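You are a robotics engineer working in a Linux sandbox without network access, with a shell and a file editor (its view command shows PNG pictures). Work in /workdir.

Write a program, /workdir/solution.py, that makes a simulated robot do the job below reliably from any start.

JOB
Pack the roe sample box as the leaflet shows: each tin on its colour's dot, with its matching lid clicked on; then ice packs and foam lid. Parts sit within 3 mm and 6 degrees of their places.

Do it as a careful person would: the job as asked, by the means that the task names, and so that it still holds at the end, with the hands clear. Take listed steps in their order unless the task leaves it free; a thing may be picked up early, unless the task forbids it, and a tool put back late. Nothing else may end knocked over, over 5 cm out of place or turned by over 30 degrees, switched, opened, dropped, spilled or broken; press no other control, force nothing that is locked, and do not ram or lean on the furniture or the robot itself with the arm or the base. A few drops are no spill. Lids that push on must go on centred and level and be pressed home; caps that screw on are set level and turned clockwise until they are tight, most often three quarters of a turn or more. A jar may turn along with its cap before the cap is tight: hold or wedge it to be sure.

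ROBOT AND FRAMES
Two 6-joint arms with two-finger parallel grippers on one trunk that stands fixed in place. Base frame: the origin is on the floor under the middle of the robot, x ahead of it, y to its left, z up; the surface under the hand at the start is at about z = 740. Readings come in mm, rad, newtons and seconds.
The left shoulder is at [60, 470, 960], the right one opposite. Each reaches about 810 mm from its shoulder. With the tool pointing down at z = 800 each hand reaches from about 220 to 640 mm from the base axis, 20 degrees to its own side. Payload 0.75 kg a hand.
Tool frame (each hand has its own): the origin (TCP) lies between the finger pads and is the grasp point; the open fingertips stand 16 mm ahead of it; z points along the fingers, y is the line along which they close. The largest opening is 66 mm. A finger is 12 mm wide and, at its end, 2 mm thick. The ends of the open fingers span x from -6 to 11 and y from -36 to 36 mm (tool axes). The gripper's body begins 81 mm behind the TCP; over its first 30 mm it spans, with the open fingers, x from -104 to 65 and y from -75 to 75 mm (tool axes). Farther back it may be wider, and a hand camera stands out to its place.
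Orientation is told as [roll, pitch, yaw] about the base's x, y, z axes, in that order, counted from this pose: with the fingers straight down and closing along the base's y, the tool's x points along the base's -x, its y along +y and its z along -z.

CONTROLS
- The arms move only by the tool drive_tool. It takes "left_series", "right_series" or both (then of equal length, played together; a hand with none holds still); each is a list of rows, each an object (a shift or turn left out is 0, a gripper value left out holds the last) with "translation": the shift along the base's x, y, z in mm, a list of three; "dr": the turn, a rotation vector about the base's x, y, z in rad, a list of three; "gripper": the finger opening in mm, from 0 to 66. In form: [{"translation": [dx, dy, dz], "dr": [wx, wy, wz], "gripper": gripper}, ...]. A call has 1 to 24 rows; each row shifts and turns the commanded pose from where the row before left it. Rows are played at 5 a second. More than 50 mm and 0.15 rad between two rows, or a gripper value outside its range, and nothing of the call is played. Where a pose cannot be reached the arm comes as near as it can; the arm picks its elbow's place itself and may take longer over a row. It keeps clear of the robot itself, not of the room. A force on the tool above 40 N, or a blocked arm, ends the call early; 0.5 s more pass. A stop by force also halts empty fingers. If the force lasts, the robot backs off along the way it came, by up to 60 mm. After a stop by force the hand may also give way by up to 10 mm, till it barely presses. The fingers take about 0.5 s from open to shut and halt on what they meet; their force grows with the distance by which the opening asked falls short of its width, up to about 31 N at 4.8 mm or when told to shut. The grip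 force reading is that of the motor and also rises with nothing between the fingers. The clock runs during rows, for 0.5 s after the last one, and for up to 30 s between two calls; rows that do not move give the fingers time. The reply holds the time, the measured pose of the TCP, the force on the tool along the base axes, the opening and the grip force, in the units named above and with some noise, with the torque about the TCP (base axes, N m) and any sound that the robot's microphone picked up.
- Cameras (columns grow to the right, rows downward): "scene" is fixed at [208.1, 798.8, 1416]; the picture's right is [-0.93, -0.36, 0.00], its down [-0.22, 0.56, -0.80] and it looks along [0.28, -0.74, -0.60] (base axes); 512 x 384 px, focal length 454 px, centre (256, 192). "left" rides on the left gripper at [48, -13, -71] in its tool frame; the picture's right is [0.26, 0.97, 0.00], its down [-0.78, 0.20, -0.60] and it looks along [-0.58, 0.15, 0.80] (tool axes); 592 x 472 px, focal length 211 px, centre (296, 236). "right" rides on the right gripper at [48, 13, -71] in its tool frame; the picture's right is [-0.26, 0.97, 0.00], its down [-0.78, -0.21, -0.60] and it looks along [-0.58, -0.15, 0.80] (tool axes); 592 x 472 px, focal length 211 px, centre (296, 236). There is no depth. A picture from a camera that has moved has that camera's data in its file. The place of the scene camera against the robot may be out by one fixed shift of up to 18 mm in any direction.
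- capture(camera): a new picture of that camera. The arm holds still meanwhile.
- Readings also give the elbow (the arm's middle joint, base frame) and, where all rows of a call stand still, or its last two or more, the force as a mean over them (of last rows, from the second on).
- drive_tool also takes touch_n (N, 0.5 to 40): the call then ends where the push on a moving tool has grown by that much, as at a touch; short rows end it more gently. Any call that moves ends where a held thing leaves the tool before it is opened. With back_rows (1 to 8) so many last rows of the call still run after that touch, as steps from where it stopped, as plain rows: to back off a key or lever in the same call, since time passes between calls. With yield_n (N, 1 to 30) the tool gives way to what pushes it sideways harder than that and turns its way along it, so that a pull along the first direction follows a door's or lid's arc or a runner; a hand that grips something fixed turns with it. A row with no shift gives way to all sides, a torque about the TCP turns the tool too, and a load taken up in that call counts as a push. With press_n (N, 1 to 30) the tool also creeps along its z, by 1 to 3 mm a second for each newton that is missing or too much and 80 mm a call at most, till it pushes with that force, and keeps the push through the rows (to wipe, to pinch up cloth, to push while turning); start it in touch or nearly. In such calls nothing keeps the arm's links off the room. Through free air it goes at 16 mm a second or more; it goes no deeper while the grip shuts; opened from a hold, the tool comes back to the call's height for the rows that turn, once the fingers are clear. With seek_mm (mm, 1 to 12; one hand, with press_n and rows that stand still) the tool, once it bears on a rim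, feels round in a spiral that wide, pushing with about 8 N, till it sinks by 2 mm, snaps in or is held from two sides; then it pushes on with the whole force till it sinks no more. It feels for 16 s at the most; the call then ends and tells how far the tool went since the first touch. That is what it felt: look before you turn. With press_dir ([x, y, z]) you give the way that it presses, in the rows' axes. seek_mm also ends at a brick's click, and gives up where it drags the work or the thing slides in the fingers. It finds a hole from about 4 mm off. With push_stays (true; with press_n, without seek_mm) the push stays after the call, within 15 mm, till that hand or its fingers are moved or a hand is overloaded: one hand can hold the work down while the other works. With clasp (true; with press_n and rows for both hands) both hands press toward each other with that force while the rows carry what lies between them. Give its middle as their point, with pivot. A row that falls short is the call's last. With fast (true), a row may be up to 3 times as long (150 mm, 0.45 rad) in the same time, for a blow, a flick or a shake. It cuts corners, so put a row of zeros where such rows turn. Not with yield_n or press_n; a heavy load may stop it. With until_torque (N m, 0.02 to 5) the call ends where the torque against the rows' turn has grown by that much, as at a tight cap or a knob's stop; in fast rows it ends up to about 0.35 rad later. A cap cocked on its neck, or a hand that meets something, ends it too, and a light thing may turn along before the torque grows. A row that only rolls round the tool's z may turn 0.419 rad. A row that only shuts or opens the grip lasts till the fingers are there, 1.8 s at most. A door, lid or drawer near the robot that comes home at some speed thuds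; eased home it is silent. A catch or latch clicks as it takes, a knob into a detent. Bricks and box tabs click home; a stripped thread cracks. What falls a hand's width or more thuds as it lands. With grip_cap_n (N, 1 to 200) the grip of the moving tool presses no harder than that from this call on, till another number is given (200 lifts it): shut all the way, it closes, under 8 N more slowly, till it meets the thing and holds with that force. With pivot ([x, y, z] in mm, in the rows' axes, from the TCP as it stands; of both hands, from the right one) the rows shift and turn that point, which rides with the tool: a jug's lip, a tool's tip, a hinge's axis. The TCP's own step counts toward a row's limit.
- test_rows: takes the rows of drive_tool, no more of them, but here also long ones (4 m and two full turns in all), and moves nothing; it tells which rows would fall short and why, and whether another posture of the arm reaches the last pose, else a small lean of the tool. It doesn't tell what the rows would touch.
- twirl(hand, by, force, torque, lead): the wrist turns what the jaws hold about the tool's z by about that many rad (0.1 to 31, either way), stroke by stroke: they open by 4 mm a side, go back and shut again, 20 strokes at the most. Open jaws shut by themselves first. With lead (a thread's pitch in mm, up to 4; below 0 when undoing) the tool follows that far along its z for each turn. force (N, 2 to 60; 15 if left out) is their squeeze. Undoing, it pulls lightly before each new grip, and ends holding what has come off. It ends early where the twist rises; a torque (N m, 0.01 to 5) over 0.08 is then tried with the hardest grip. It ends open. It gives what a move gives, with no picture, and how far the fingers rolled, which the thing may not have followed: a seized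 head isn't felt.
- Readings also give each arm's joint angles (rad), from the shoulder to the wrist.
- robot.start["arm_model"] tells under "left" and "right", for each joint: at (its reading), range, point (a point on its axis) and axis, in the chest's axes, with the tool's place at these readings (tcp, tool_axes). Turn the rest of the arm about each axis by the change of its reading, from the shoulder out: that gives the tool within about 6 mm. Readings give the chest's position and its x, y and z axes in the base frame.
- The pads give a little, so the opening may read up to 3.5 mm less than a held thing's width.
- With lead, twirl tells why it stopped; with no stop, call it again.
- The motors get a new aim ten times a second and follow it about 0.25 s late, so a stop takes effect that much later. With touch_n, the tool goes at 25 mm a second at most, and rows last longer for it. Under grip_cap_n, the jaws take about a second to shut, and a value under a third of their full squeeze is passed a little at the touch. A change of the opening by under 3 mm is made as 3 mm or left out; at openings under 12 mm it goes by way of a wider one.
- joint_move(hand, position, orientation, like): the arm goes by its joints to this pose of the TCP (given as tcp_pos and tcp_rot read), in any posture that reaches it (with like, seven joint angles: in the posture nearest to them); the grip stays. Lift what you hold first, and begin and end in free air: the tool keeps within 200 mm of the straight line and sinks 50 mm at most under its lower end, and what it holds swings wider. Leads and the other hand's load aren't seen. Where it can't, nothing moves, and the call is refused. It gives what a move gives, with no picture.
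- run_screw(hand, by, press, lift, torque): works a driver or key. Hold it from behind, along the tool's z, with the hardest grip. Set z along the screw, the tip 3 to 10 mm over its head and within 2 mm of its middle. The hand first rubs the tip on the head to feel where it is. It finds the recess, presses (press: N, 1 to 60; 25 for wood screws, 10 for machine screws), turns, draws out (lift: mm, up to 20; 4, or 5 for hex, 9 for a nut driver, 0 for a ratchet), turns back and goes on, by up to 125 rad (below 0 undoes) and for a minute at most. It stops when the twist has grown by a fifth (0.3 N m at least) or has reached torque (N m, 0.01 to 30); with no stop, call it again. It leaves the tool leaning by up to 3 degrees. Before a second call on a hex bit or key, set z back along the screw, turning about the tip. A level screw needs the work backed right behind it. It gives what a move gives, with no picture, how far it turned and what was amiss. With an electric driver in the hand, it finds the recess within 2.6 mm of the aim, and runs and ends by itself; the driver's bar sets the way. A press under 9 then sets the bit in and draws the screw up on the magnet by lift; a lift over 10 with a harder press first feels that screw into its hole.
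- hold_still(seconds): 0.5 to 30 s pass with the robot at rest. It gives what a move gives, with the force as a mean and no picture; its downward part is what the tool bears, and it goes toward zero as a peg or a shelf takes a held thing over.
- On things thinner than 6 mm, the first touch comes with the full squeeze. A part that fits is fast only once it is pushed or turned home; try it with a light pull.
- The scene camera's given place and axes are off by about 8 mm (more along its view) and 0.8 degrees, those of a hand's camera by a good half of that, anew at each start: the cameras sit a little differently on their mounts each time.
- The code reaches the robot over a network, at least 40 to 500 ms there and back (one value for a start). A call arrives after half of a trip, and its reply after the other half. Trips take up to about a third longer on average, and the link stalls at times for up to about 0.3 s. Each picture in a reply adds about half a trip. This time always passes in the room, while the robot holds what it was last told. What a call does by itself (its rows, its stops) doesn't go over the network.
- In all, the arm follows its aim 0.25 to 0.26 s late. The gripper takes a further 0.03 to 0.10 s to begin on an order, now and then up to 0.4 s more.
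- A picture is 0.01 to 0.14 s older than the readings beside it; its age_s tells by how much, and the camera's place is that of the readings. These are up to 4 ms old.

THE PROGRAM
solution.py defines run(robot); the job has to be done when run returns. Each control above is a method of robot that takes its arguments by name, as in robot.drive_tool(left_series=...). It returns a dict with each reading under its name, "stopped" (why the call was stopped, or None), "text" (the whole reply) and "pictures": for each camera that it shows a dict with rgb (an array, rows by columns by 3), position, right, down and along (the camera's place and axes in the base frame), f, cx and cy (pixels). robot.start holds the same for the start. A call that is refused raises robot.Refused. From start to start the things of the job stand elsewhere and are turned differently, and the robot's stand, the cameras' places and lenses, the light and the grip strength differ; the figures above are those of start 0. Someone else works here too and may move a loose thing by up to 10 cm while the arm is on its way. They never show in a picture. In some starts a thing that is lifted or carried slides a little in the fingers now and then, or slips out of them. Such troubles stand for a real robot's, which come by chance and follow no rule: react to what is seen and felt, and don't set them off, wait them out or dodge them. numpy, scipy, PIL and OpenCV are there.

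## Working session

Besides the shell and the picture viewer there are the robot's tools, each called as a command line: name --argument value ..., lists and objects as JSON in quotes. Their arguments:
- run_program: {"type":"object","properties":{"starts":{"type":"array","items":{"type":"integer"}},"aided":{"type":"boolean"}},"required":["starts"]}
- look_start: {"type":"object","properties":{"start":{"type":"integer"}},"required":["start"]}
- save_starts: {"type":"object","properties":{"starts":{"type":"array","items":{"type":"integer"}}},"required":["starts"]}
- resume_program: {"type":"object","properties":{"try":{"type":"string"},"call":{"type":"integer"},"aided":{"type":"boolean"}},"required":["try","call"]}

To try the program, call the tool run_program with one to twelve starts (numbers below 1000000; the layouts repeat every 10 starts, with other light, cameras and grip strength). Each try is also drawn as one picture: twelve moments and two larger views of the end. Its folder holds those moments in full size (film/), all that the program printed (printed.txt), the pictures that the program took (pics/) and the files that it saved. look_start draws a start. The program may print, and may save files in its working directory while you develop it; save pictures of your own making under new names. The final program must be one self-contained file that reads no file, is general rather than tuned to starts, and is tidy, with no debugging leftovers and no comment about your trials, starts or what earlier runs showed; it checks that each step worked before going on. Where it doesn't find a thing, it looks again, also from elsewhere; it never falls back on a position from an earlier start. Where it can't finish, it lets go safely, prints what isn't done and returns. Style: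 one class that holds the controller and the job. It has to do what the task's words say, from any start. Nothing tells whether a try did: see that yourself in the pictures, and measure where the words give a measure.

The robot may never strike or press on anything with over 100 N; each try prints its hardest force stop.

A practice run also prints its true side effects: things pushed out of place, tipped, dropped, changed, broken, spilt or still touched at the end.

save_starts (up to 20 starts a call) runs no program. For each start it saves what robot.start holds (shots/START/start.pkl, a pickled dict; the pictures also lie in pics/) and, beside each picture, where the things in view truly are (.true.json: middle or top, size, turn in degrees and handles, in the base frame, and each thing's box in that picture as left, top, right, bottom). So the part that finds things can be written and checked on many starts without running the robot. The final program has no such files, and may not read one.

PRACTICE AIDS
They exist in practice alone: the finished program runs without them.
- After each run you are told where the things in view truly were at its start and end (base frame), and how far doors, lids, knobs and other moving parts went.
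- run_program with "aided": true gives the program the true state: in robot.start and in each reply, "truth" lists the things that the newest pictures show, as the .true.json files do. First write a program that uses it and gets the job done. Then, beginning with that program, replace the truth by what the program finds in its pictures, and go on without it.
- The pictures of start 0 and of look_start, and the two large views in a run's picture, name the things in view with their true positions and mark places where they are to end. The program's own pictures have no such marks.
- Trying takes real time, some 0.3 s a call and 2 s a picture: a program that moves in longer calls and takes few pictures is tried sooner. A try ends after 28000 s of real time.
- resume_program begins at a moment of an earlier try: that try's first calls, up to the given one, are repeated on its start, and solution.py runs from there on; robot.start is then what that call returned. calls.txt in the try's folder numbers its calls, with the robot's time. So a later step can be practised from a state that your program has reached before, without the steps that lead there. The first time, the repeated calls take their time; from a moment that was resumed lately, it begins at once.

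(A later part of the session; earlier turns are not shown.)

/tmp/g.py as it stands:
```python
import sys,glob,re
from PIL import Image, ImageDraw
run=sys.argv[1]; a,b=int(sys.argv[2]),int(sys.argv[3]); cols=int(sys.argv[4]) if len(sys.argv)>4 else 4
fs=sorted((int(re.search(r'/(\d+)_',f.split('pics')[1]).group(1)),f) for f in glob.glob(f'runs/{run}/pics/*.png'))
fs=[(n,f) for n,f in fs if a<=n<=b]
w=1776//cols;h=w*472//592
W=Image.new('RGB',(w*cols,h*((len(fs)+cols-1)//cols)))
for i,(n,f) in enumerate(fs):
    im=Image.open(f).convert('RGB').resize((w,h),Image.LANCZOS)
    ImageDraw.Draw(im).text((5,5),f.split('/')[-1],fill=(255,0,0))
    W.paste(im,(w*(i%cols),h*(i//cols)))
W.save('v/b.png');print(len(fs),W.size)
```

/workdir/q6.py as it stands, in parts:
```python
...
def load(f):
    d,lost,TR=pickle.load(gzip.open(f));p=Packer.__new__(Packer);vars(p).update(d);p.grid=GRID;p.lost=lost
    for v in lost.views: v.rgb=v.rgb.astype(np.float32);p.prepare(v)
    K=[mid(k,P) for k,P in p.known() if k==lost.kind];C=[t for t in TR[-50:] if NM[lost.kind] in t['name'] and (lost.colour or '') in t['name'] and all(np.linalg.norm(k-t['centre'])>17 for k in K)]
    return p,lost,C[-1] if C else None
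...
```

run_program --starts '[63452,71240,72351,73462,74573,75684,76795,77806,78917,79028,80139]'

```text
start 63452: the program ran to its end; ended at 1490 s after 983 calls; force stops 0; side effects: none; picture: runs/061_start63452/film.png
truly, at the start (base frame, mm): orange roe tin middle [620.0, 256.0, 757.0], turned -94.0 degrees; orange roe tin middle [541.0, 173.0, 757.0], turned -134.0 degrees; black roe tin middle [466.0, 371.0, 757.0], turned -11.0 degrees; black roe tin middle [698.0, 243.0, 757.0], turned 52.0 degrees; yellow roe tin middle [534.0, 282.0, 757.0], turned 138.0 degrees; yellow roe tin middle [447.0, 177.0, 757.0], turned 24.0 degrees; small ice pack middle [308.0, -111.0, 760.0], turned -74.0 degrees; small ice pack middle [401.0, -167.0, 760.0], turned 112.0 degrees; foam box lid middle [482.0, -495.0, 762.0], turned -146.0 degrees; orange tin lid middle [364.0, 311.0, 746.0], turned -122.0 degrees; orange tin lid middle [383.0, 23.0, 746.0], turned -105.0 degrees; black tin lid middle [639.0, 405.0, 746.0], turned -14.0 degrees; black tin lid middle [330.0, 143.0, 746.0], turned 87.0 degrees; yellow tin lid middle [447.0, 465.0, 746.0], turned -172.0 degrees; yellow tin lid middle [448.0, 266.0, 746.0], turned -86.0 degrees; foam sample box middle [545.0, -50.0, 771.0], turned -90.0 degrees
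truly, at the end (base frame, mm): orange roe tin middle [578.0, 23.0, 771.0], turned -91.0 degrees; orange roe tin middle [508.0, 22.0, 771.0], turned -115.0 degrees; black roe tin middle [508.0, -47.0, 771.0], turned -92.0 degrees; black roe tin middle [578.0, -47.0, 771.0], turned 5.0 degrees; yellow roe tin middle [578.0, -117.0, 771.0], turned -21.0 degrees; small ice pack middle [543.0, 74.0, 774.0], turned -180.0 degrees; foam box lid middle [542.0, -49.0, 817.0], turned 90.0 degrees; orange tin lid middle [578.0, 22.0, 785.0], turned -61.0 degrees; orange tin lid middle [508.0, 22.0, 784.0], turned -76.0 degrees; black tin lid middle [578.0, -47.0, 784.0], turned -55.0 degrees; black tin lid middle [508.0, -47.0, 784.0], turned 58.0 degrees; yellow tin lid middle [578.0, -117.0, 784.0], turned 130.0 degrees
Trying again at step 1: it slipped out of the fingers
Trying again at step 2: it did not go in
Trying again at step 4: it slipped out of the fingers
Trying again at step 6: it slipped out of the fingers
Trying again at step 6: it was not where it had been seen
Trying again at step 9: it was not where it had been seen
Trying again at step 14: it does not show in the fingers

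start 71240: the program ran to its end; ended at 1074 s after 763 calls; force stops 0; side effects: none; picture: runs/061_start71240/film.png
truly, at the start (base frame, mm): orange roe tin middle [610.0, 222.0, 757.0], turned -104.0 degrees; orange roe tin middle [347.0, -46.0, 757.0], turned 19.0 degrees; black roe tin middle [517.0, 229.0, 757.0], turned 9.0 degrees; black roe tin middle [571.0, 125.0, 757.0], turned -61.0 degrees; yellow roe tin middle [627.0, 323.0, 757.0], turned 77.0 degrees; yellow roe tin middle [294.0, 214.0, 757.0], turned -66.0 degrees; small ice pack middle [431.0, 148.0, 760.0], turned -162.0 degrees; small ice pack middle [316.0, -174.0, 760.0], turned -153.0 degrees; foam box lid middle [527.0, -493.0, 762.0], turned -19.0 degrees; orange tin lid middle [480.0, 311.0, 746.0], turned 82.0 degrees; orange tin lid middle [640.0, 421.0, 746.0], turned 80.0 degrees; black tin lid middle [383.0, 262.0, 746.0], turned 75.0 degrees; black tin lid middle [265.0, -90.0, 746.0], turned -14.0 degrees; yellow tin lid middle [307.0, 79.0, 746.0], turned 115.0 degrees; yellow tin lid middle [400.0, 353.0, 746.0], turned -64.0 degrees; foam sample box middle [495.0, -100.0, 771.0], turned -90.0 degrees
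truly, at the end (base frame, mm): orange roe tin middle [530.0, -28.0, 771.0], turned -149.0 degrees; black roe tin middle [461.0, -98.0, 771.0], turned -33.0 degrees; black roe tin middle [530.0, -99.0, 771.0], turned -90.0 degrees; yellow roe tin middle [531.0, -168.0, 771.0], turned 176.0 degrees; small ice pack middle [494.0, 24.0, 774.0], turned -179.0 degrees; foam box lid middle [496.0, -99.0, 817.0], turned 91.0 degrees; orange tin lid middle [530.0, -28.0, 785.0], turned -109.0 degrees; orange tin lid middle [459.0, -28.0, 784.0], turned 52.0 degrees; black tin lid middle [530.0, -99.0, 784.0], turned 60.0 degrees; black tin lid middle [461.0, -98.0, 784.0], turned -12.0 degrees; yellow tin lid middle [531.0, -168.0, 784.0], turned 85.0 degrees
Trying again at step 10: it did not go in
Trying again at step 11: it did not go in

start 72351: the program ran to its end; ended at 1102 s after 790 calls; force stops 0; side effects: none; picture: runs/061_start72351/film.png
truly, at the start (base frame, mm): orange roe tin middle [572.0, 336.0, 757.0], turned 36.0 degrees; orange roe tin middle [504.0, 60.0, 757.0], turned 20.0 degrees; black roe tin middle [404.0, 102.0, 757.0], turned 63.0 degrees; black roe tin middle [649.0, 134.0, 757.0], turned 110.0 degrees; yellow roe tin middle [462.0, 242.0, 757.0], turned 40.0 degrees; yellow roe tin middle [296.0, -46.0, 757.0], turned -145.0 degrees; small ice pack middle [323.0, -147.0, 760.0], turned -169.0 degrees; small ice pack middle [317.0, -228.0, 760.0], turned -26.0 degrees; foam box lid middle [447.0, -585.0, 762.0], turned 19.0 degrees; orange tin lid middle [274.0, 302.0, 746.0], turned 173.0 degrees; orange tin lid middle [727.0, 253.0, 746.0], turned -35.0 degrees; black tin lid middle [312.0, 210.0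, 746.0], turned 11.0 degrees; black tin lid middle [301.0, 88.0, 746.0], turned -60.0 degrees; yellow tin lid middle [477.0, 371.0, 746.0], turned 169.0 degrees; yellow tin lid middle [546.0, 170.0, 746.0], turned 146.0 degrees; foam sample box middle [495.0, -150.0, 771.0], turned -90.0 degrees
truly, at the end (base frame, mm): orange roe tin middle [532.0, -78.0, 771.0], turned 6.0 degrees; orange roe tin middle [462.0, -78.0, 771.0], turned -55.0 degrees; black roe tin middle [532.0, -147.0, 771.0], turned 35.0 degrees; yellow roe tin middle [532.0, -217.0, 771.0], turned -16.0 degrees; small ice pack middle [496.0, -270.0, 774.0], turned 180.0 degrees; small ice pack middle [497.0, -26.0, 774.0], turned 180.0 degrees; foam box lid middle [496.0, -149.0, 817.0], turned 90.0 degrees; orange tin lid middle [462.0, -78.0, 784.0], turned -159.0 degrees; orange tin lid middle [532.0, -78.0, 784.0], turned -139.0 degrees; black tin lid middle [462.0, -147.0, 784.0], turned -64.0 degrees; black tin lid middle [532.0, -147.0, 785.0], turned -102.0 degrees; yellow tin lid middle [532.0, -217.0, 784.0], turned 91.0 degrees; foam sample box middle [497.0, -148.0, 771.0], turned -90.0 degrees

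start 73462: the program ran to its end; ended at 1518 s after 858 calls; force stops 0; side effects: none; picture: runs/061_start73462/film.png
truly, at the start (base frame, mm): orange roe tin middle [620.0, 255.0, 757.0], turned -94.0 degrees; orange roe tin middle [541.0, 172.0, 757.0], turned -134.0 degrees; black roe tin middle [466.0, 371.0, 757.0], turned -11.0 degrees; black roe tin middle [698.0, 242.0, 757.0], turned 52.0 degrees; yellow roe tin middle [534.0, 282.0, 757.0], turned 138.0 degrees; yellow roe tin middle [447.0, 177.0, 757.0], turned 24.0 degrees; small ice pack middle [308.0, -111.0, 760.0], turned -74.0 degrees; small ice pack middle [401.0, -167.0, 760.0], turned 112.0 degrees; foam box lid middle [482.0, -496.0, 762.0], turned -146.0 degrees; orange tin lid middle [364.0, 310.0, 746.0], turned -122.0 degrees; orange tin lid middle [383.0, 23.0, 746.0], turned -105.0 degrees; black tin lid middle [639.0, 405.0, 746.0], turned -14.0 degrees; black tin lid middle [330.0, 143.0, 746.0], turned 87.0 degrees; yellow tin lid middle [447.0, 465.0, 746.0], turned -172.0 degrees; yellow tin lid middle [448.0, 265.0, 746.0], turned -86.0 degrees; foam sample box middle [545.0, -50.0, 771.0], turned -90.0 degrees
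truly, at the end (base frame, mm): orange roe tin middle [581.0, 22.0, 771.0], turned -103.0 degrees; black roe tin middle [580.0, -48.0, 771.0], turned 8.0 degrees; small ice pack middle [546.0, 74.0, 774.0], turned 180.0 degrees; foam box lid middle [546.0, -49.0, 817.0], turned 90.0 degrees; orange tin lid middle [581.0, 22.0, 784.0], turned -60.0 degrees; orange tin lid middle [511.0, 22.0, 784.0], turned -91.0 degrees; black tin lid middle [511.0, -47.0, 784.0], turned -119.0 degrees; black tin lid middle [580.0, -48.0, 784.0], turned 73.0 degrees; yellow tin lid middle [581.0, -118.0, 784.0], turned 132.0 degrees
Trying again at step 9: it did not go in
Trying again at step 9: it did not go in
Trying again at step 14: it did not go in
Trying again at step 14: it did not go in
Trying again at step 14: it did not go in

start 74573: the program ran to its end; ended at 1043 s after 718 calls; force stops 0; side effects: none; picture: runs/061_start74573/film.png
truly, at the start (base frame, mm): orange roe tin middle [567.0, 361.0, 757.0], turned -89.0 degrees; orange roe tin middle [643.0, 422.0, 757.0], turned -177.0 degrees; black roe tin middle [495.0, 331.0, 757.0], turned 146.0 degrees; black roe tin middle [731.0, 272.0, 757.0], turned -8.0 degrees; yellow roe tin middle [564.0, 471.0, 757.0], turned 108.0 degrees; yellow roe tin middle [301.0, 168.0, 757.0], turned -118.0 degrees; small ice pack middle [275.0, -104.0, 760.0], turned 105.0 degrees; small ice pack middle [623.0, 6.0, 760.0], turned -85.0 degrees; foam box lid middle [459.0, -408.0, 762.0], turned -131.0 degrees; orange tin lid middle [310.0, 293.0, 746.0], turned 178.0 degrees; orange tin lid middle [329.0, 63.0, 746.0], turned 107.0 degrees; black tin lid middle [350.0, 421.0, 746.0], turned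 -12.0 degrees; black tin lid middle [400.0, 239.0, 746.0], turned -98.0 degrees; yellow tin lid middle [488.0, 207.0, 746.0], turned 84.0 degrees; yellow tin lid middle [403.0, 339.0, 746.0], turned -21.0 degrees; foam sample box middle [495.0, 0.0, 771.0], turned -90.0 degrees
truly, at the end (base frame, mm): orange roe tin middle [528.0, 70.0, 771.0], turned 158.0 degrees; black roe tin middle [458.0, -1.0, 771.0], turned 133.0 degrees; black roe tin middle [528.0, 0.0, 771.0], turned -36.0 degrees; yellow roe tin middle [528.0, -71.0, 771.0], turned -164.0 degrees; small ice pack middle [493.0, 122.0, 774.0], turned 0.0 degrees; foam box lid middle [493.0, -1.0, 817.0], turned 90.0 degrees; orange tin lid middle [528.0, 70.0, 784.0], turned -123.0 degrees; orange tin lid middle [459.0, 69.0, 784.0], turned 119.0 degrees; black tin lid middle [528.0, 0.0, 784.0], turned 33.0 degrees; black tin lid middle [458.0, -1.0, 784.0], turned -98.0 degrees; yellow tin lid middle [528.0, -71.0, 784.0], turned -109.0 degrees
Trying again at step 2: it was not where it had been seen
Trying again at step 6: it slipped out of the fingers
Trying again at step 10: it did not go in

start 75684: the program ran to its end; ended at 1095 s after 688 calls; force stops 0; side effects: none; picture: runs/061_start75684/film.png
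truly, at the start (base frame, mm): orange roe tin middle [379.0, 84.0, 757.0], turned -77.0 degrees; orange roe tin middle [514.0, -76.0, 757.0], turned -81.0 degrees; black roe tin middle [589.0, 115.0, 757.0], turned -47.0 degrees; black roe tin middle [647.0, -255.0, 757.0], turned -20.0 degrees; yellow roe tin middle [281.0, 15.0, 757.0], turned 66.0 degrees; yellow roe tin middle [512.0, 206.0, 757.0], turned -132.0 degrees; small ice pack middle [337.0, -240.0, 760.0], turned -93.0 degrees; small ice pack middle [324.0, -401.0, 760.0], turned 39.0 degrees; foam box lid middle [386.0, -681.0, 762.0], turned -80.0 degrees; orange tin lid middle [360.0, 231.0, 746.0], turned 153.0 degrees; orange tin lid middle [276.0, -226.0, 746.0], turned -164.0 degrees; black tin lid middle [575.0, 19.0, 746.0], turned 25.0 degrees; black tin lid middle [291.0, -112.0, 746.0], turned 61.0 degrees; yellow tin lid middle [243.0, 112.0, 746.0], turned -52.0 degrees; yellow tin lid middle [383.0, -19.0, 746.0], turned 120.0 degrees; foam sample box middle [495.0, -300.0, 771.0], turned -90.0 degrees
truly, at the end (base frame, mm): orange roe tin middle [532.0, -228.0, 771.0], turned -111.0 degrees; black roe tin middle [531.0, -299.0, 771.0], turned 9.0 degrees; small ice pack middle [497.0, -176.0, 774.0], turned -180.0 degrees; small ice pack middle [496.0, -420.0, 774.0], turned 0.0 degrees; foam box lid middle [497.0, -299.0, 817.0], turned 90.0 degrees; orange tin lid middle [532.0, -228.0, 785.0], turned 76.0 degrees; orange tin lid middle [461.0, -228.0, 784.0], turned -149.0 degrees; black tin lid middle [531.0, -299.0, 784.0], turned -65.0 degrees; foam sample box middle [497.0, -298.0, 771.0], turned -90.0 degrees
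Trying again at step 3: it was not where it had been seen

start 76795: the program ran to its end; ended at 1214 s after 838 calls; force stops 0; side effects: none; picture: runs/061_start76795/film.png
truly, at the start (base frame, mm): orange roe tin middle [554.0, 190.0, 757.0], turned -128.0 degrees; orange roe tin middle [552.0, 105.0, 757.0], turned 6.0 degrees; black roe tin middle [715.0, 213.0, 757.0], turned 118.0 degrees; black roe tin middle [633.0, 108.0, 757.0], turned -57.0 degrees; yellow roe tin middle [638.0, 297.0, 757.0], turned -99.0 degrees; yellow roe tin middle [553.0, 304.0, 757.0], turned -24.0 degrees; small ice pack middle [318.0, -94.0, 760.0], turned -83.0 degrees; small ice pack middle [397.0, -162.0, 760.0], turned 93.0 degrees; foam box lid middle [510.0, -538.0, 762.0], turned 159.0 degrees; orange tin lid middle [338.0, 179.0, 746.0], turned 107.0 degrees; orange tin lid middle [458.0, 73.0, 746.0], turned -51.0 degrees; black tin lid middle [446.0, 325.0, 746.0], turned 176.0 degrees; black tin lid middle [333.0, 31.0, 746.0], turned -32.0 degrees; yellow tin lid middle [355.0, 309.0, 746.0], turned -107.0 degrees; yellow tin lid middle [443.0, 161.0, 746.0], turned -14.0 degrees; foam sample box middle [545.0, -150.0, 771.0], turned -90.0 degrees
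truly, at the end (base frame, mm): black roe tin middle [581.0, -149.0, 771.0], turned 89.0 degrees; yellow roe tin middle [581.0, -219.0, 771.0], turned -41.0 degrees; small ice pack middle [547.0, -270.0, 774.0], turned 180.0 degrees; small ice pack middle [546.0, -27.0, 774.0], turned 0.0 degrees; foam box lid middle [547.0, -148.0, 817.0], turned -90.0 degrees; orange tin lid middle [582.0, -79.0, 784.0], turned 58.0 degrees; orange tin lid middle [511.0, -79.0, 784.0], turned -83.0 degrees; black tin lid middle [581.0, -149.0, 784.0], turned 117.0 degrees; black tin lid middle [512.0, -148.0, 785.0], turned -61.0 degrees; yellow tin lid middle [582.0, -219.0, 785.0], turned 149.0 degrees; yellow tin lid middle [512.0, -220.0, 784.0], turned -72.0 degrees; foam sample box middle [547.0, -149.0, 771.0], turned -90.0 degrees
Trying again at step 3: it was not where it had been seen

start 77806: the program ran to its end; ended at 1112 s after 788 calls; force stops 1, the hardest at 40 N; side effects: none; picture: runs/061_start77806/film.png
truly, at the start (base frame, mm): orange roe tin middle [352.0, 313.0, 757.0], turned 54.0 degrees; orange roe tin middle [463.0, 479.0, 757.0], turned -164.0 degrees; black roe tin middle [505.0, 383.0, 757.0], turned -14.0 degrees; black roe tin middle [645.0, 216.0, 757.0], turned -13.0 degrees; yellow roe tin middle [616.0, 328.0, 757.0], turned 94.0 degrees; yellow roe tin middle [551.0, 197.0, 757.0], turned -143.0 degrees; small ice pack middle [376.0, -35.0, 760.0], turned 170.0 degrees; small ice pack middle [378.0, -161.0, 760.0], turned -107.0 degrees; foam box lid middle [536.0, -350.0, 762.0], turned 5.0 degrees; orange tin lid middle [397.0, 50.0, 746.0], turned 47.0 degrees; orange tin lid middle [388.0, 156.0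, 746.0], turned 31.0 degrees; black tin lid middle [591.0, 418.0, 746.0], turned -34.0 degrees; black tin lid middle [481.0, 295.0, 746.0], turned 150.0 degrees; yellow tin lid middle [343.0, 467.0, 746.0], turned 43.0 degrees; yellow tin lid middle [746.0, 256.0, 746.0], turned -66.0 degrees; foam sample box middle [545.0, -50.0, 771.0], turned -90.0 degrees
truly, at the end (base frame, mm): orange roe tin middle [579.0, 21.0, 771.0], turned -37.0 degrees; orange roe tin middle [508.0, 20.0, 771.0], turned -165.0 degrees; black roe tin middle [579.0, -49.0, 771.0], turned -132.0 degrees; black roe tin middle [509.0, -49.0, 771.0], turned -73.0 degrees; yellow roe tin middle [579.0, -120.0, 771.0], turned 155.0 degrees; small ice pack middle [544.0, 73.0, 774.0], turned 180.0 degrees; foam box lid middle [543.0, -50.0, 817.0], turned 90.0 degrees; orange tin lid middle [508.0, 20.0, 784.0], turned 46.0 degrees; orange tin lid middle [579.0, 21.0, 784.0], turned 89.0 degrees; black tin lid middle [509.0, -49.0, 784.0], turned -140.0 degrees; black tin lid middle [579.0, -49.0, 784.0], turned 106.0 degrees; yellow tin lid middle [579.0, -120.0, 784.0], turned 158.0 degrees
Trying again at step 10: it did not go in
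Trying again at step 15: it does not show in the fingers

start 78917: the program ran to its end; ended at 971 s after 687 calls; force stops 0; side effects: none; picture: runs/061_start78917/film.png
truly, at the start (base frame, mm): orange roe tin middle [537.0, 337.0, 757.0], turned -99.0 degrees; orange roe tin middle [578.0, 252.0, 757.0], turned 177.0 degrees; black roe tin middle [504.0, 166.0, 757.0], turned -141.0 degrees; black roe tin middle [678.0, 144.0, 757.0], turned -114.0 degrees; yellow roe tin middle [638.0, 327.0, 757.0], turned -164.0 degrees; yellow roe tin middle [424.0, 468.0, 757.0], turned -125.0 degrees; small ice pack middle [319.0, 120.0, 760.0], turned 176.0 degrees; small ice pack middle [320.0, -68.0, 760.0], turned 79.0 degrees; foam box lid middle [449.0, -442.0, 762.0], turned 123.0 degrees; orange tin lid middle [375.0, 260.0, 746.0], turned 103.0 degrees; orange tin lid middle [425.0, 181.0, 746.0], turned -9.0 degrees; black tin lid middle [457.0, 338.0, 746.0], turned -83.0 degrees; black tin lid middle [287.0, 196.0, 746.0], turned -51.0 degrees; yellow tin lid middle [303.0, 374.0, 746.0], turned -180.0 degrees; yellow tin lid middle [575.0, 423.0, 746.0], turned 135.0 degrees; foam sample box middle [495.0, -50.0, 771.0], turned -90.0 degrees
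truly, at the end (base frame, mm): orange roe tin middle [529.0, 20.0, 771.0], turned -161.0 degrees; orange roe tin middle [459.0, 21.0, 771.0], turned 175.0 degrees; black roe tin middle [528.0, -50.0, 771.0], turned -112.0 degrees; black roe tin middle [460.0, -50.0, 771.0], turned -175.0 degrees; yellow roe tin middle [529.0, -120.0, 771.0], turned 100.0 degrees; small ice pack middle [494.0, 73.0, 774.0], turned -180.0 degrees; foam box lid middle [495.0, -50.0, 817.0], turned 90.0 degrees; orange tin lid middle [529.0, 20.0, 784.0], turned 28.0 degrees; orange tin lid middle [459.0, 21.0, 784.0], turned 34.0 degrees; black tin lid middle [460.0, -50.0, 785.0], turned -167.0 degrees; black tin lid middle [529.0, -50.0, 785.0], turned -98.0 degrees; yellow tin lid middle [529.0, -120.0, 785.0], turned -14.0 degrees

start 79028: the program ran to its end; ended at 1050 s after 765 calls; force stops 0; side effects: none; picture: runs/061_start79028/film.png
truly, at the start (base frame, mm): orange roe tin middle [649.0, 222.0, 757.0], turned 165.0 degrees; orange roe tin middle [421.0, 380.0, 757.0], turned -79.0 degrees; black roe tin middle [771.0, 311.0, 757.0], turned 139.0 degrees; black roe tin middle [516.0, 199.0, 757.0], turned -163.0 degrees; yellow roe tin middle [676.0, 299.0, 757.0], turned 73.0 degrees; yellow roe tin middle [373.0, 301.0, 757.0], turned -89.0 degrees; small ice pack middle [274.0, -95.0, 760.0], turned 88.0 degrees; small ice pack middle [367.0, -79.0, 760.0], turned 93.0 degrees; foam box lid middle [526.0, -467.0, 762.0], turned -84.0 degrees; orange tin lid middle [343.0, 143.0, 746.0], turned 123.0 degrees; orange tin lid middle [511.0, 116.0, 746.0], turned -59.0 degrees; black tin lid middle [295.0, 397.0, 746.0], turned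 80.0 degrees; black tin lid middle [291.0, 31.0, 746.0], turned 47.0 degrees; yellow tin lid middle [294.0, 226.0, 746.0], turned -83.0 degrees; yellow tin lid middle [560.0, 276.0, 746.0], turned 179.0 degrees; foam sample box middle [495.0, -100.0, 771.0], turned -90.0 degrees
truly, at the end (base frame, mm): orange roe tin middle [530.0, -28.0, 771.0], turned 133.0 degrees; orange roe tin middle [460.0, -28.0, 771.0], turned -141.0 degrees; black roe tin middle [460.0, -98.0, 771.0], turned 124.0 degrees; black roe tin middle [531.0, -97.0, 771.0], turned -43.0 degrees; yellow roe tin middle [460.0, -168.0, 771.0], turned 25.0 degrees; yellow roe tin middle [530.0, -168.0, 771.0], turned -119.0 degrees; small ice pack middle [495.0, 24.0, 774.0], turned -180.0 degrees; foam box lid middle [496.0, -99.0, 817.0], turned -90.0 degrees; orange tin lid middle [530.0, -28.0, 784.0], turned 108.0 degrees; orange tin lid middle [460.0, -28.0, 784.0], turned -15.0 degrees; black tin lid middle [531.0, -97.0, 784.0], turned 110.0 degrees; black tin lid middle [460.0, -98.0, 784.0], turned 18.0 degrees; yellow tin lid middle [530.0, -168.0, 784.0], turned -97.0 degrees; yellow tin lid middle [460.0, -168.0, 784.0], turned 86.0 degrees
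Trying again at step 8: it did not go in

start 80139: the program ran to its end; ended at 1377 s after 788 calls; force stops 0; side effects: none; picture: runs/061_start80139/film.png
truly, at the start (base frame, mm): orange roe tin middle [435.0, 111.0, 757.0], turned -158.0 degrees; orange roe tin middle [637.0, 232.0, 757.0], turned -116.0 degrees; black roe tin middle [699.0, 350.0, 757.0], turned -59.0 degrees; black roe tin middle [603.0, 97.0, 757.0], turned 178.0 degrees; yellow roe tin middle [423.0, 319.0, 757.0], turned 157.0 degrees; yellow roe tin middle [675.0, 75.0, 757.0], turned -161.0 degrees; small ice pack middle [361.0, -97.0, 760.0], turned -166.0 degrees; small ice pack middle [365.0, -285.0, 760.0], turned -159.0 degrees; foam box lid middle [527.0, -529.0, 762.0], turned 162.0 degrees; orange tin lid middle [354.0, 3.0, 746.0], turned -60.0 degrees; orange tin lid middle [361.0, 200.0, 746.0], turned 10.0 degrees; black tin lid middle [457.0, 230.0, 746.0], turned -132.0 degrees; black tin lid middle [341.0, 84.0, 746.0], turned -5.0 degrees; yellow tin lid middle [339.0, 347.0, 746.0], turned -58.0 degrees; yellow tin lid middle [521.0, 85.0, 746.0], turned 0.0 degrees; foam sample box middle [545.0, -150.0, 771.0], turned -90.0 degrees
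truly, at the end (base frame, mm): black roe tin middle [581.0, -148.0, 771.0], turned -167.0 degrees; yellow roe tin middle [581.0, -219.0, 771.0], turned 48.0 degrees; small ice pack middle [545.0, -27.0, 774.0], turned -180.0 degrees; small ice pack middle [547.0, -270.0, 774.0], turned -180.0 degrees; foam box lid middle [546.0, -149.0, 817.0], turned -90.0 degrees; orange tin lid middle [511.0, -78.0, 785.0], turned -104.0 degrees; black tin lid middle [581.0, -148.0, 784.0], turned 168.0 degrees; black tin lid middle [511.0, -148.0, 784.0], turned -45.0 degrees; yellow tin lid middle [581.0, -219.0, 784.0], turned -176.0 degrees; yellow tin lid middle [512.0, -218.0, 784.0], turned -60.0 degrees; foam sample box middle [546.0, -148.0, 771.0], turned -90.0 degrees
```

```bash
cd /workdir && cat /tmp/mo.py && python3 /tmp/mo.py 061; ls runs/061_start77806/pics | grep png | tail -22 | tr '\n' ' '
```

```text
import sys,glob,os,cv2,numpy as np,json
run=sys.argv[1];tiles=[]
for d in sorted(glob.glob('/workdir/runs/%s_*'%run),key=lambda s:int(s.split('start')[1])):
    P=sorted(glob.glob(d+'/pics/*.png'),key=lambda s:int(os.path.basename(s).split('_')[0]))
    best=None
    for f in P[-30:]:
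        im=cv2.imread(f).astype(int);b,g,r=im[...,0],im[...,1],im[...,2]
        J=json.load(open(f[:-4]+'.json'));z=J['position'][2] if 'position' in J else J['pos'][2]
        blue=((b>1.27*g)&(b>1.5*r)&(b>50)).astype(np.uint8)
        n,lab,st,c=cv2.connectedComponentsWithStats(blue);a=sorted(st[1:,4])[::-1]+[0,0]
        warm=((r>1.6*b)&(r>120)).sum()
        s=(a[1]>150)*(warm>4000)*(z+P.index(f))
        if best is None or s>best[0]: best=(s,f)
    im=cv2.imread(best[1]);cv2.putText(im,d.split('start')[1]+' '+os.path.basename(best[1]),(105,22),0,0.8,(0,0,255),2)
    tiles.append(cv2.resize(im[:472,100:500],None,fx=0.75,fy=0.75,interpolation=cv2.INTER_AREA))
while len(tiles)%4: tiles.append(0*tiles[0])
cv2.imwrite('/workdir/v/a.png',np.vstack([np.hstack(tiles[k:k+4]) for k in range(0,len(tiles),4)]))
771_left.png 776_left.png 779_left.png 782_left.png 785_right.png 788_right.png 791_right.png 793_right.png 796_right.png 803_right.png 805_right.png 807_right.png 811_right.png 815_right.png 820_right.png 822_right.png 824_right.png 826_right.png 830_right.png 834_right.png 837_right.png 840_right.png 
```

View /workdir/v/a.png

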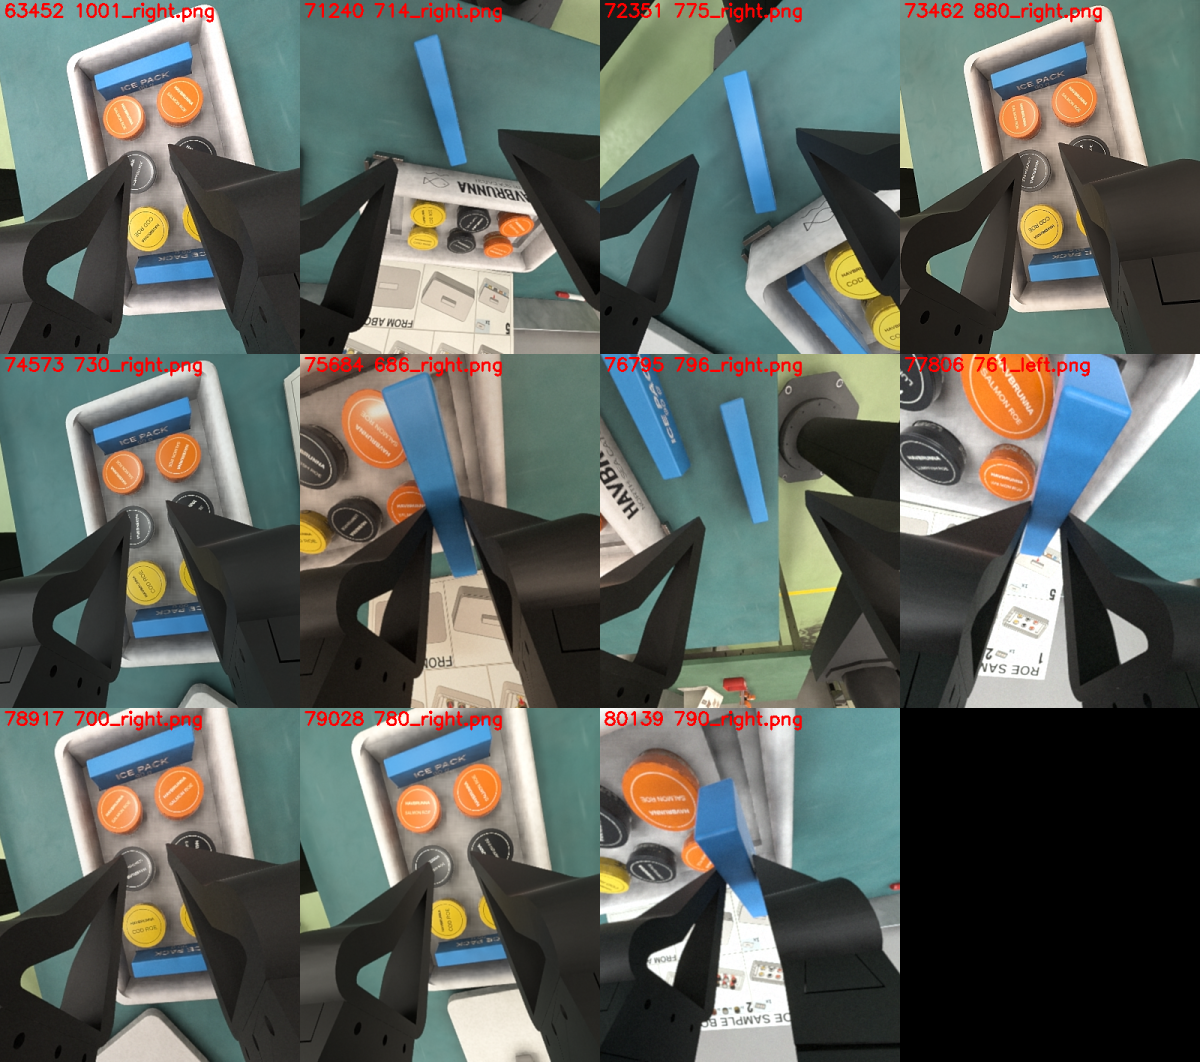

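```bash
cd /workdir && cat > /tmp/mo2.py <<'E'
import sys,glob,os,cv2,numpy as np,json
run=sys.argv[1];tiles=[]
for s in sys.argv[2:]:
    d='/workdir/runs/%s_start%s'%(run,s)
    P=sorted(glob.glob(d+'/pics/*.png'),key=lambda s:int(os.path.basename(s).split('_')[0]))
    good=[]
    for f in P[-40:]:
        im=cv2.imread(f).astype(int);b,g,r=im[...,0],im[...,1],im[...,2]
        blue=((b>1.2*g)&(b>1.5*r)&(b>40)).sum();warm=((r>1.6*b)&(r>120)).sum()
        J=json.load(open(f[:-4]+'.json'))
        if blue>800 and warm>4000: good.append((f,J['position'][2]))
    f=max(good[-2:],key=lambda x:x[1])[0]
    im=cv2.imread(f);cv2.putText(im,s+' '+os.path.basename(f),(5,22),0,0.8,(0,0,255),2);tiles.append(im)
while len(tiles)%3: tiles.append(0*tiles[0])
cv2.imwrite('/workdir/v/a.png',np.vstack([np.hstack(tiles[k:k+3]) for k in range(0,len(tiles),3)]))
E
python3 /tmp/mo2.py 061 71240 72351 75684 76795 77806 80139; python3 /tmp/g.py 061_start77806 785 845 6; tail -62 runs/061_start77806/calls.txt | awk '{printf "%s %s %s; ", $1,$2,substr($4,1,1)}'
```

```text
18 (1776, 708)
727 1034.8 c; 728 1036.5 d; 729 1038.5 d; 730 1038.6 c; 731 1043.7 d; 732 1048.5 d; 733 1048.7 c; 734 1050.2 d; 735 1051.6 d; 736 1051.8 c; 737 1055.7 d; 738 1057.0 d; 739 1057.1 c; 740 1059.4 d; 741 1059.5 c; 742 1061.0 d; 743 1062.5 d; 744 1062.6 c; 745 1063.9 d; 746 1064.7 d; 747 1065.7 d; 748 1066.7 d; 749 1069.9 d; 750 1074.6 d; 751 1074.7 c; 752 1076.4 d; 753 1076.5 c; 754 1077.7 d; 755 1077.8 c; 756 1079.0 d; 757 1079.8 d; 758 1080.9 d; 759 1081.0 c; 760 1082.4 d; 761 1083.2 d; 762 1084.1 d; 763 1084.2 c; 764 1085.5 d; 765 1086.6 d; 766 1087.4 d; 767 1087.5 c; 768 1090.8 d; 769 1090.9 c; 770 1092.9 d; 771 1093.0 c; 772 1094.7 d; 773 1094.8 c; 774 1095.8 d; 775 1097.0 d; 776 1098.0 d; 777 1098.2 c; 778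 1099.2 d; 779 1100.0 d; 780 1101.0 d; 781 1101.1 c; 782 1102.4 d; 783 1103.2 d; 784 1103.3 c; 785 1104.7 d; 786 1106.7 d; 787 1106.8 c; 788 1111.8 d; 
```

View /workdir/v/a.png

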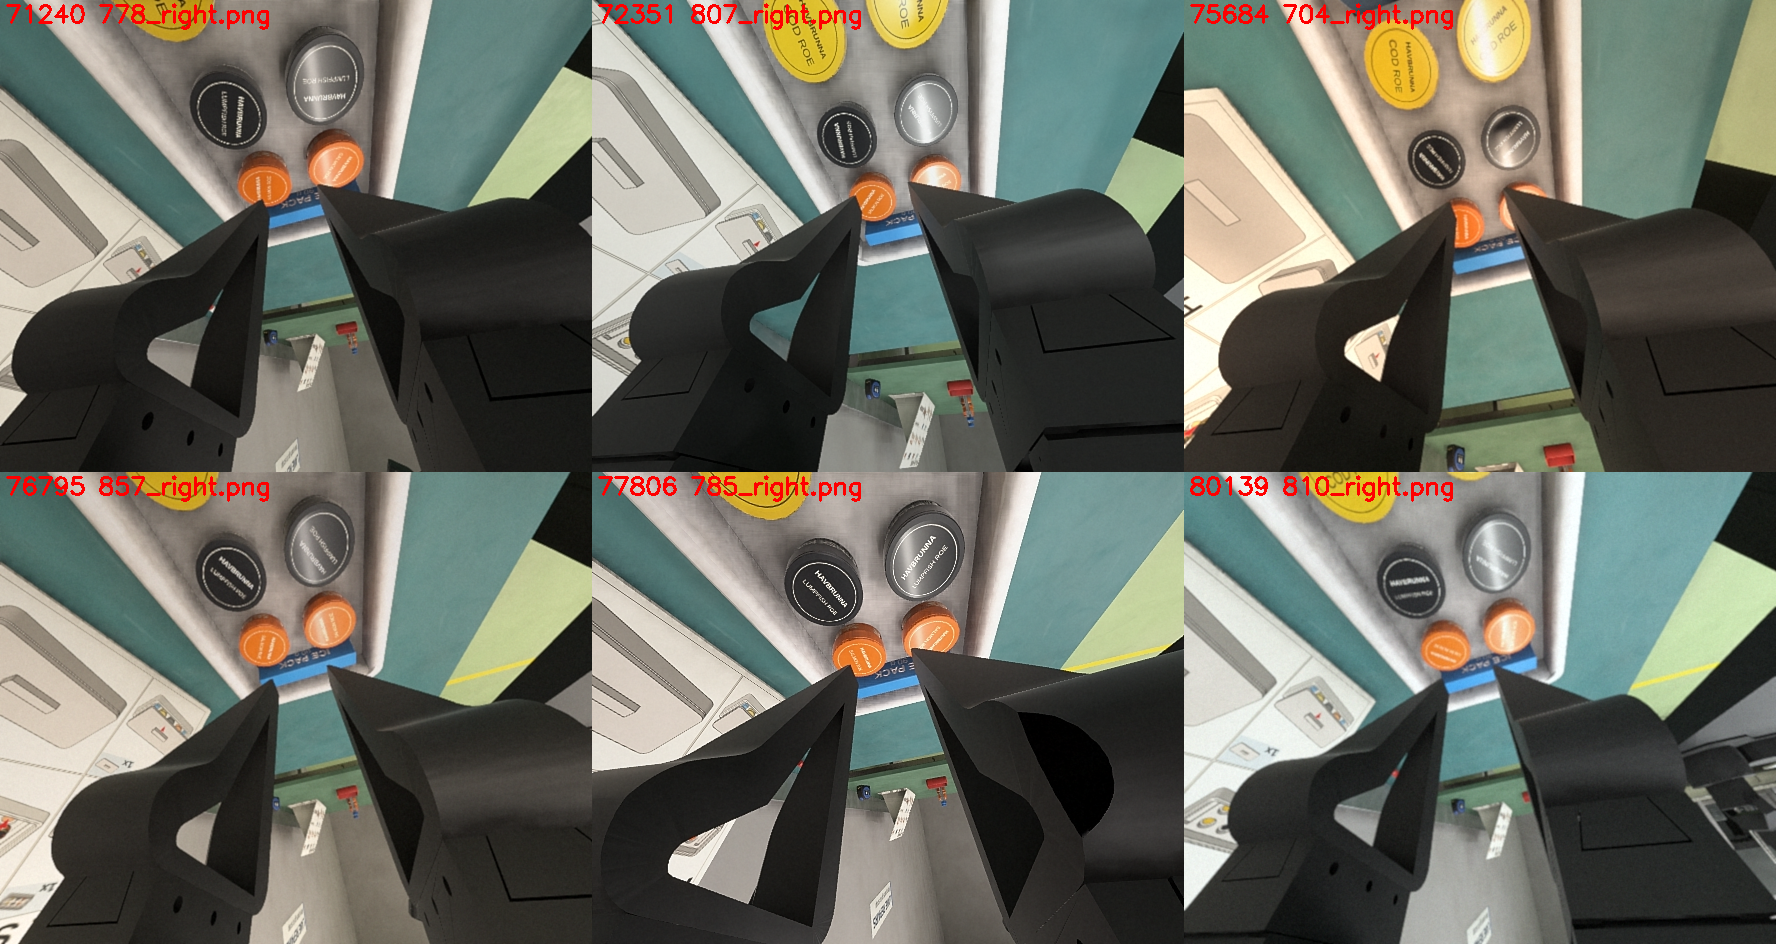

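View /workdir/v/b.png

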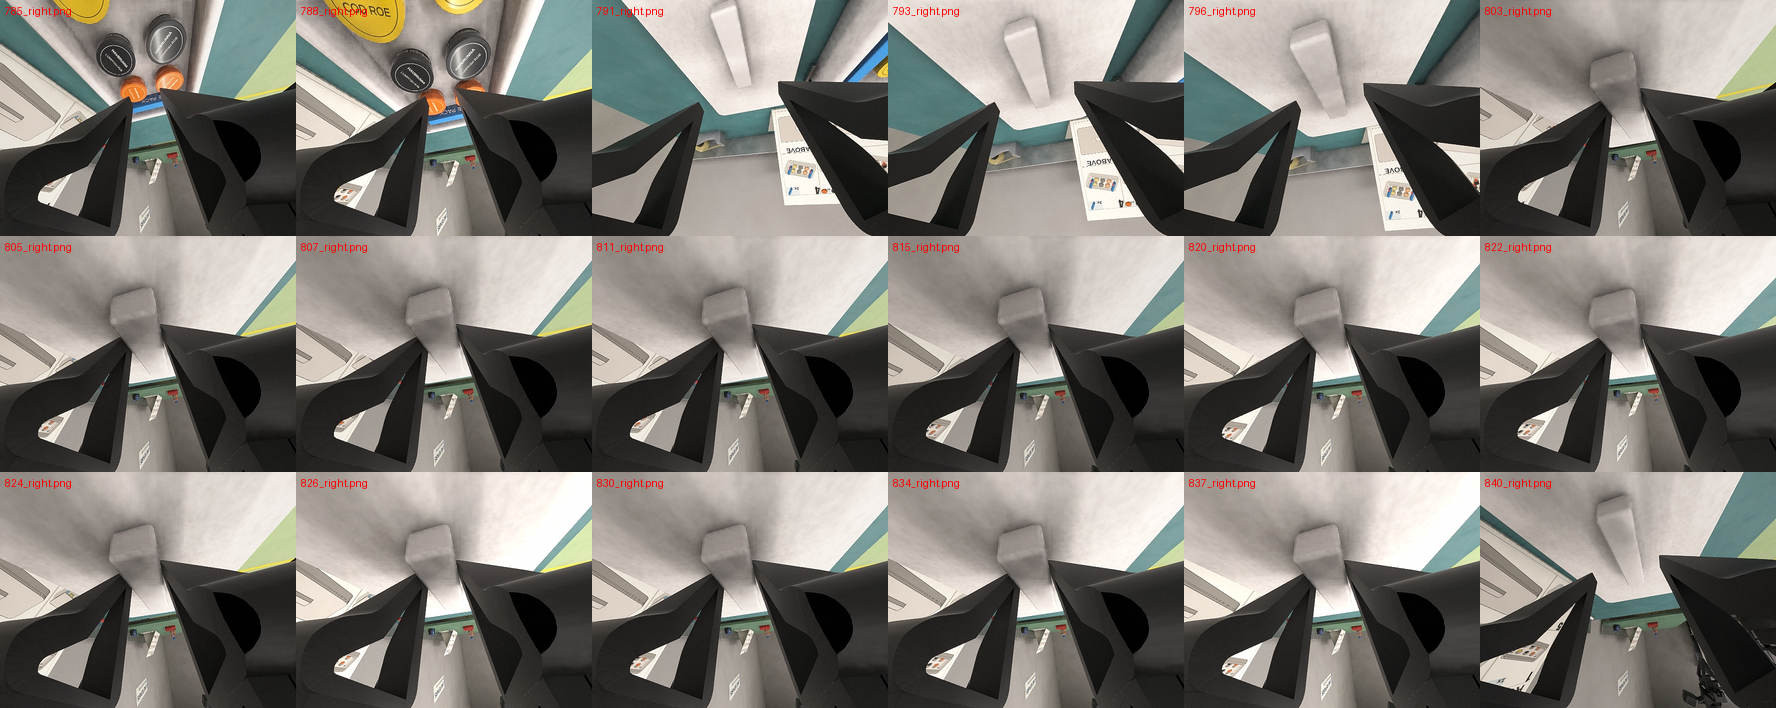

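```bash
cd /workdir && awk 'NF>4' runs/061_start77806/calls.txt | head; python3 - <<'E'
import glob,os,cv2,numpy as np,json
tiles=[]
for s in ('71240','77806'):
    d='/workdir/runs/061_start'+s
    P=sorted(glob.glob(d+'/pics/*.png'),key=lambda s:int(os.path.basename(s).split('_')[0]))
    print(s,[(os.path.basename(f)[:5],[round(x) for x in json.load(open(f[:-4]+'.json'))['position']]) for f in P[-48:-12]])
E
```

```text
71240 [('623_r', [465, -138, 890]), ('627_r', [465, -145, 866]), ('631_r', [467, -148, 858]), ('634_r', [467, -148, 848]), ('638_r', [466, -149, 884]), ('651_l', [336, 322, 893]), ('653_l', [338, 320, 862]), ('655_l', [336, 320, 839]), ('662_l', [273, 25, 885]), ('676_r', [286, -63, 903]), ('678_r', [282, -68, 873]), ('680_r', [283, -64, 850]), ('686_r', [406, -172, 923]), ('688_r', [405, -174, 908]), ('692_r', [407, -182, 884]), ('696_r', [407, -186, 877]), ('698_r', [407, -187, 869]), ('703_r', [408, -186, 904]), ('714_r', [268, -182, 940]), ('716_r', [269, -183, 904]), ('719_r', [270, -182, 881]), ('725_r', [448, -193, 936]), ('727_r', [450, -200, 916]), ('729_r', [450, -201, 915]), ('733_r', [451, -207, 898]), ('737_r', [454, -208, 888]), ('740_r', [456, -209, 878]), ('743_r', [456, -207, 920]), ('748_l', [352, 105, 898]), ('750_l', [358, 108, 876]), ('753_l', [355, 107, 853]), ('759_l', [404, -8, 904]), ('761_l', [407, -5, 890]), ('765_l', [410, 0, 870]), ('769_l', [409, 4, 857]), ('772_l', [411, 4, 845])]
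77806 [('669_l', [353, 138, 843]), ('681_r', [303, -19, 888]), ('683_r', [303, -17, 862]), ('685_r', [303, -18, 835]), ('691_r', [503, -128, 907]), ('693_r', [502, -127, 889]), ('697_r', [506, -137, 872]), ('701_r', [506, -140, 861]), ('703_r', [507, -140, 854]), ('707_r', [508, -141, 889]), ('718_r', [346, -220, 931]), ('720_r', [340, -218, 894]), ('723_r', [342, -217, 865]), ('730_r', [476, -140, 921]), ('732_r', [475, -146, 903]), ('736_r', [477, -150, 884]), ('740_r', [478, -155, 876]), ('743_r', [479, -155, 862]), ('746_r', [482, -157, 905]), ('750_l', [298, -24, 888]), ('752_l', [298, -31, 878]), ('755_l', [298, -28, 851]), ('761_l', [460, 46, 906]), ('763_l', [465, 56, 886]), ('765_l', [466, 55, 889]), ('767_l', [464, 55, 886]), ('771_l', [467, 61, 872]), ('776_l', [468, 64, 857]), ('779_l', [468, 64, 847]), ('782_l', [469, 64, 885]), ('785_r', [530, -138, 941]), ('788_r', [527, -141, 909]), ('791_r', [440, -337, 919]), ('793_r', [440, -342, 877]), ('796_r', [446, -339, 856]), ('803_r', [520, -129, 935])]
```

```bash
cd /workdir && python3 - <<'E'
import cv2,numpy as np
fs=['061_start71240/pics/743_right.png','061_start77806/pics/746_right.png','061_start77806/film/'+sorted(__import__('os').listdir('runs/061_start77806/film'))[-1]]
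ims=[cv2.resize(cv2.imread('runs/'+f),(592,472)) for f in fs];print(fs)
cv2.imwrite('v/a.png',np.hstack(ims))
E
awk '{printf "%s:%.1f%s ", $1,$2-p,substr($4,1,1);p=$2} NR%25==0{print ""}' runs/061_start77806/calls.txt | sed -n '13,28p'
```

```text
['061_start71240/pics/743_right.png', '061_start77806/pics/746_right.png', '061_start77806/film/11_1112s.png']
301:1.7d 302:3.7d 303:1.2d 304:0.1c 305:1.7d 306:0.1c 307:1.3d 308:1.0d 309:0.8d 310:0.1c 311:1.1d 312:0.8d 313:1.0d 314:0.1c 315:1.3d 316:0.8d 317:3.0d 318:0.8d 319:1.3d 320:2.0d 321:0.1c 322:5.1d 323:4.6d 324:1.1d 325:1.0d 
326:0.1c 327:2.0d 328:0.1c 329:2.0d 330:0.1c 331:1.3d 332:1.0d 333:0.8d 334:1.7d 335:2.9d 336:0.1c 337:1.7d 338:0.1c 339:1.1d 340:1.0d 341:1.2d 342:0.1c 343:1.1d 344:0.8d 345:1.0d 346:0.1c 347:1.3d 348:1.0d 349:0.1c 350:1.0d 
351:1.2d 352:2.1d 353:0.1c 354:1.6d 355:1.3d 356:1.6d 357:1.4d 358:1.2d 359:1.2d 360:2.5d 361:1.8d 362:3.8d 363:1.5d 364:1.4d 365:0.1c 366:2.2d 367:0.1c 368:1.7d 369:0.1c 370:1.3d 371:0.8d 372:1.1d 373:0.8d 374:1.7d 375:4.3d 
376:0.1c 377:1.7d 378:0.1c 379:1.0d 380:1.1d 381:1.1d 382:0.2c 383:1.0d 384:1.1d 385:1.0d 386:0.1c 387:1.0d 388:0.1c 389:1.2d 390:1.2d 391:2.1d 392:0.1c 393:1.5d 394:1.5d 395:1.6d 396:1.6d 397:1.4d 398:1.4d 399:2.8d 400:1.9d 
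401:4.0d 402:1.4d 403:1.4d 404:0.1c 405:2.0d 406:0.1c 407:1.9d 408:0.2c 409:1.2d 410:1.1d 411:0.8d 412:1.7d 413:6.1d 414:1.3d 415:0.1c 416:2.8d 417:1.0d 418:1.0d 419:0.8d 420:0.8d 421:1.3d 422:2.0d 423:5.0d 424:5.5d 425:1.0d 
426:1.3d 427:0.0c 428:2.7d 429:0.1c 430:2.2d 431:0.1c 432:1.2d 433:1.1d 434:1.0d 435:1.2d 436:3.4d 437:0.1c 438:1.9d 439:0.1c 440:1.1d 441:1.0d 442:0.8d 443:0.1c 444:1.2d 445:0.9d 446:0.8d 447:0.1c 448:1.2d 449:0.1c 450:1.0d 
451:1.2d 452:2.1d 453:0.2c 454:1.3d 455:1.4d 456:1.7d 457:1.2d 458:1.3d 459:1.2d 460:2.2d 461:1.8d 462:5.0d 463:3.0d 464:1.0d 465:1.0d 466:0.1c 467:1.9d 468:0.1c 469:1.7d 470:0.1c 471:1.4d 472:1.0d 473:0.8d 474:1.3d 475:5.1d 
476:1.2d 477:0.1c 478:2.8d 479:1.0d 480:0.9d 481:0.8d 482:0.8d 483:1.2d 484:2.1d 485:5.0d 486:5.7d 487:0.9d 488:1.0d 489:1.4d 490:0.1c 491:2.0d 492:0.0c 493:2.0d 494:0.2c 495:1.3d 496:1.0d 497:1.2d 498:3.8d 499:0.2c 500:1.7d 
501:0.1c 502:1.1d 503:0.8d 504:1.4d 505:0.1c 506:1.1d 507:0.8d 508:0.8d 509:0.1c 510:1.3d 511:1.0d 512:0.1c 513:0.3c 514:5.1d 515:3.1d 516:1.8d 517:0.1c 518:2.0d 519:0.1c 520:1.7d 521:0.1c 522:1.3d 523:1.2d 524:1.2d 525:0.2c 
526:1.0d 527:0.9d 528:0.8d 529:0.1c 530:1.3d 531:0.1c 532:1.0d 533:1.4d 534:2.1d 535:0.1c 536:1.4d 537:1.2d 538:1.6d 539:1.5d 540:1.6d 541:2.2d 542:1.8d 543:5.2d 544:3.3d 545:1.0d 546:1.0d 547:0.1c 548:2.8d 549:0.1c 550:2.1d 
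551:0.1c 552:1.7d 553:1.0d 554:0.8d 555:1.3d 556:7.2d 557:0.8d 558:1.2d 559:0.2c 560:2.8d 561:1.1d 562:0.8d 563:0.8d 564:0.8d 565:1.3d 566:2.0d 567:5.2d 568:5.5d 569:1.0d 570:1.4d 571:0.1c 572:2.3d 573:0.1c 574:1.8d 575:0.1c 
576:1.4d 577:1.1d 578:1.7d 579:3.9d 580:0.1c 581:1.7d 582:0.0c 583:1.3d 584:1.3d 585:1.0d 586:0.1c 587:1.1d 588:1.0d 589:0.8d 590:0.1c 591:1.3d 592:0.1c 593:1.0d 594:1.3d 595:2.0d 596:0.1c 597:1.6d 598:1.4d 599:1.6d 600:1.1d 
601:1.0d 602:1.2d 603:2.0d 604:1.8d 605:4.3d 606:4.5d 607:1.0d 608:1.0d 609:0.1c 610:2.0d 611:0.1c 612:1.7d 613:0.1c 614:1.3d 615:1.0d 616:0.8d 617:1.7d 618:7.1d 619:1.4d 620:0.1c 621:2.9d 622:1.0d 623:0.9d 624:1.0d 625:0.8d 
626:1.0d 627:2.0d 628:5.6d 629:5.5d 630:1.0d 631:1.4d 632:0.1c 633:2.0d 634:0.1c 635:2.3d 636:0.1c 637:1.4d 638:1.0d 639:1.2d 640:3.9d 641:0.1c 642:1.7d 643:0.1c 644:1.2d 645:1.0d 646:1.1d 647:0.2c 648:1.0d 649:0.8d 650:1.1d 
651:0.2c 652:1.3d 653:0.1c 654:1.0d 655:1.2d 656:2.3d 657:0.1c 658:1.6d 659:1.4d 660:1.6d 661:1.5d 662:1.2d 663:1.2d 664:2.4d 665:1.9d 666:3.3d 667:1.5d 668:0.1c 669:2.4d 670:0.1c 671:2.3d 672:1.7d 673:0.1c 674:1.9d 675:1.0d 
676:1.3d 677:4.0d 678:1.2d 679:0.1c 680:2.1d 681:0.1c 682:1.4d 683:1.0d 684:0.9d 685:0.1c 686:1.3d 687:0.8d 688:0.8d 689:0.1c 690:1.4d 691:0.9d 692:0.1c 693:1.8d 694:2.1d 695:0.2c 696:4.5d 697:5.5d 698:1.0d 699:0.1c 700:1.5d 
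```

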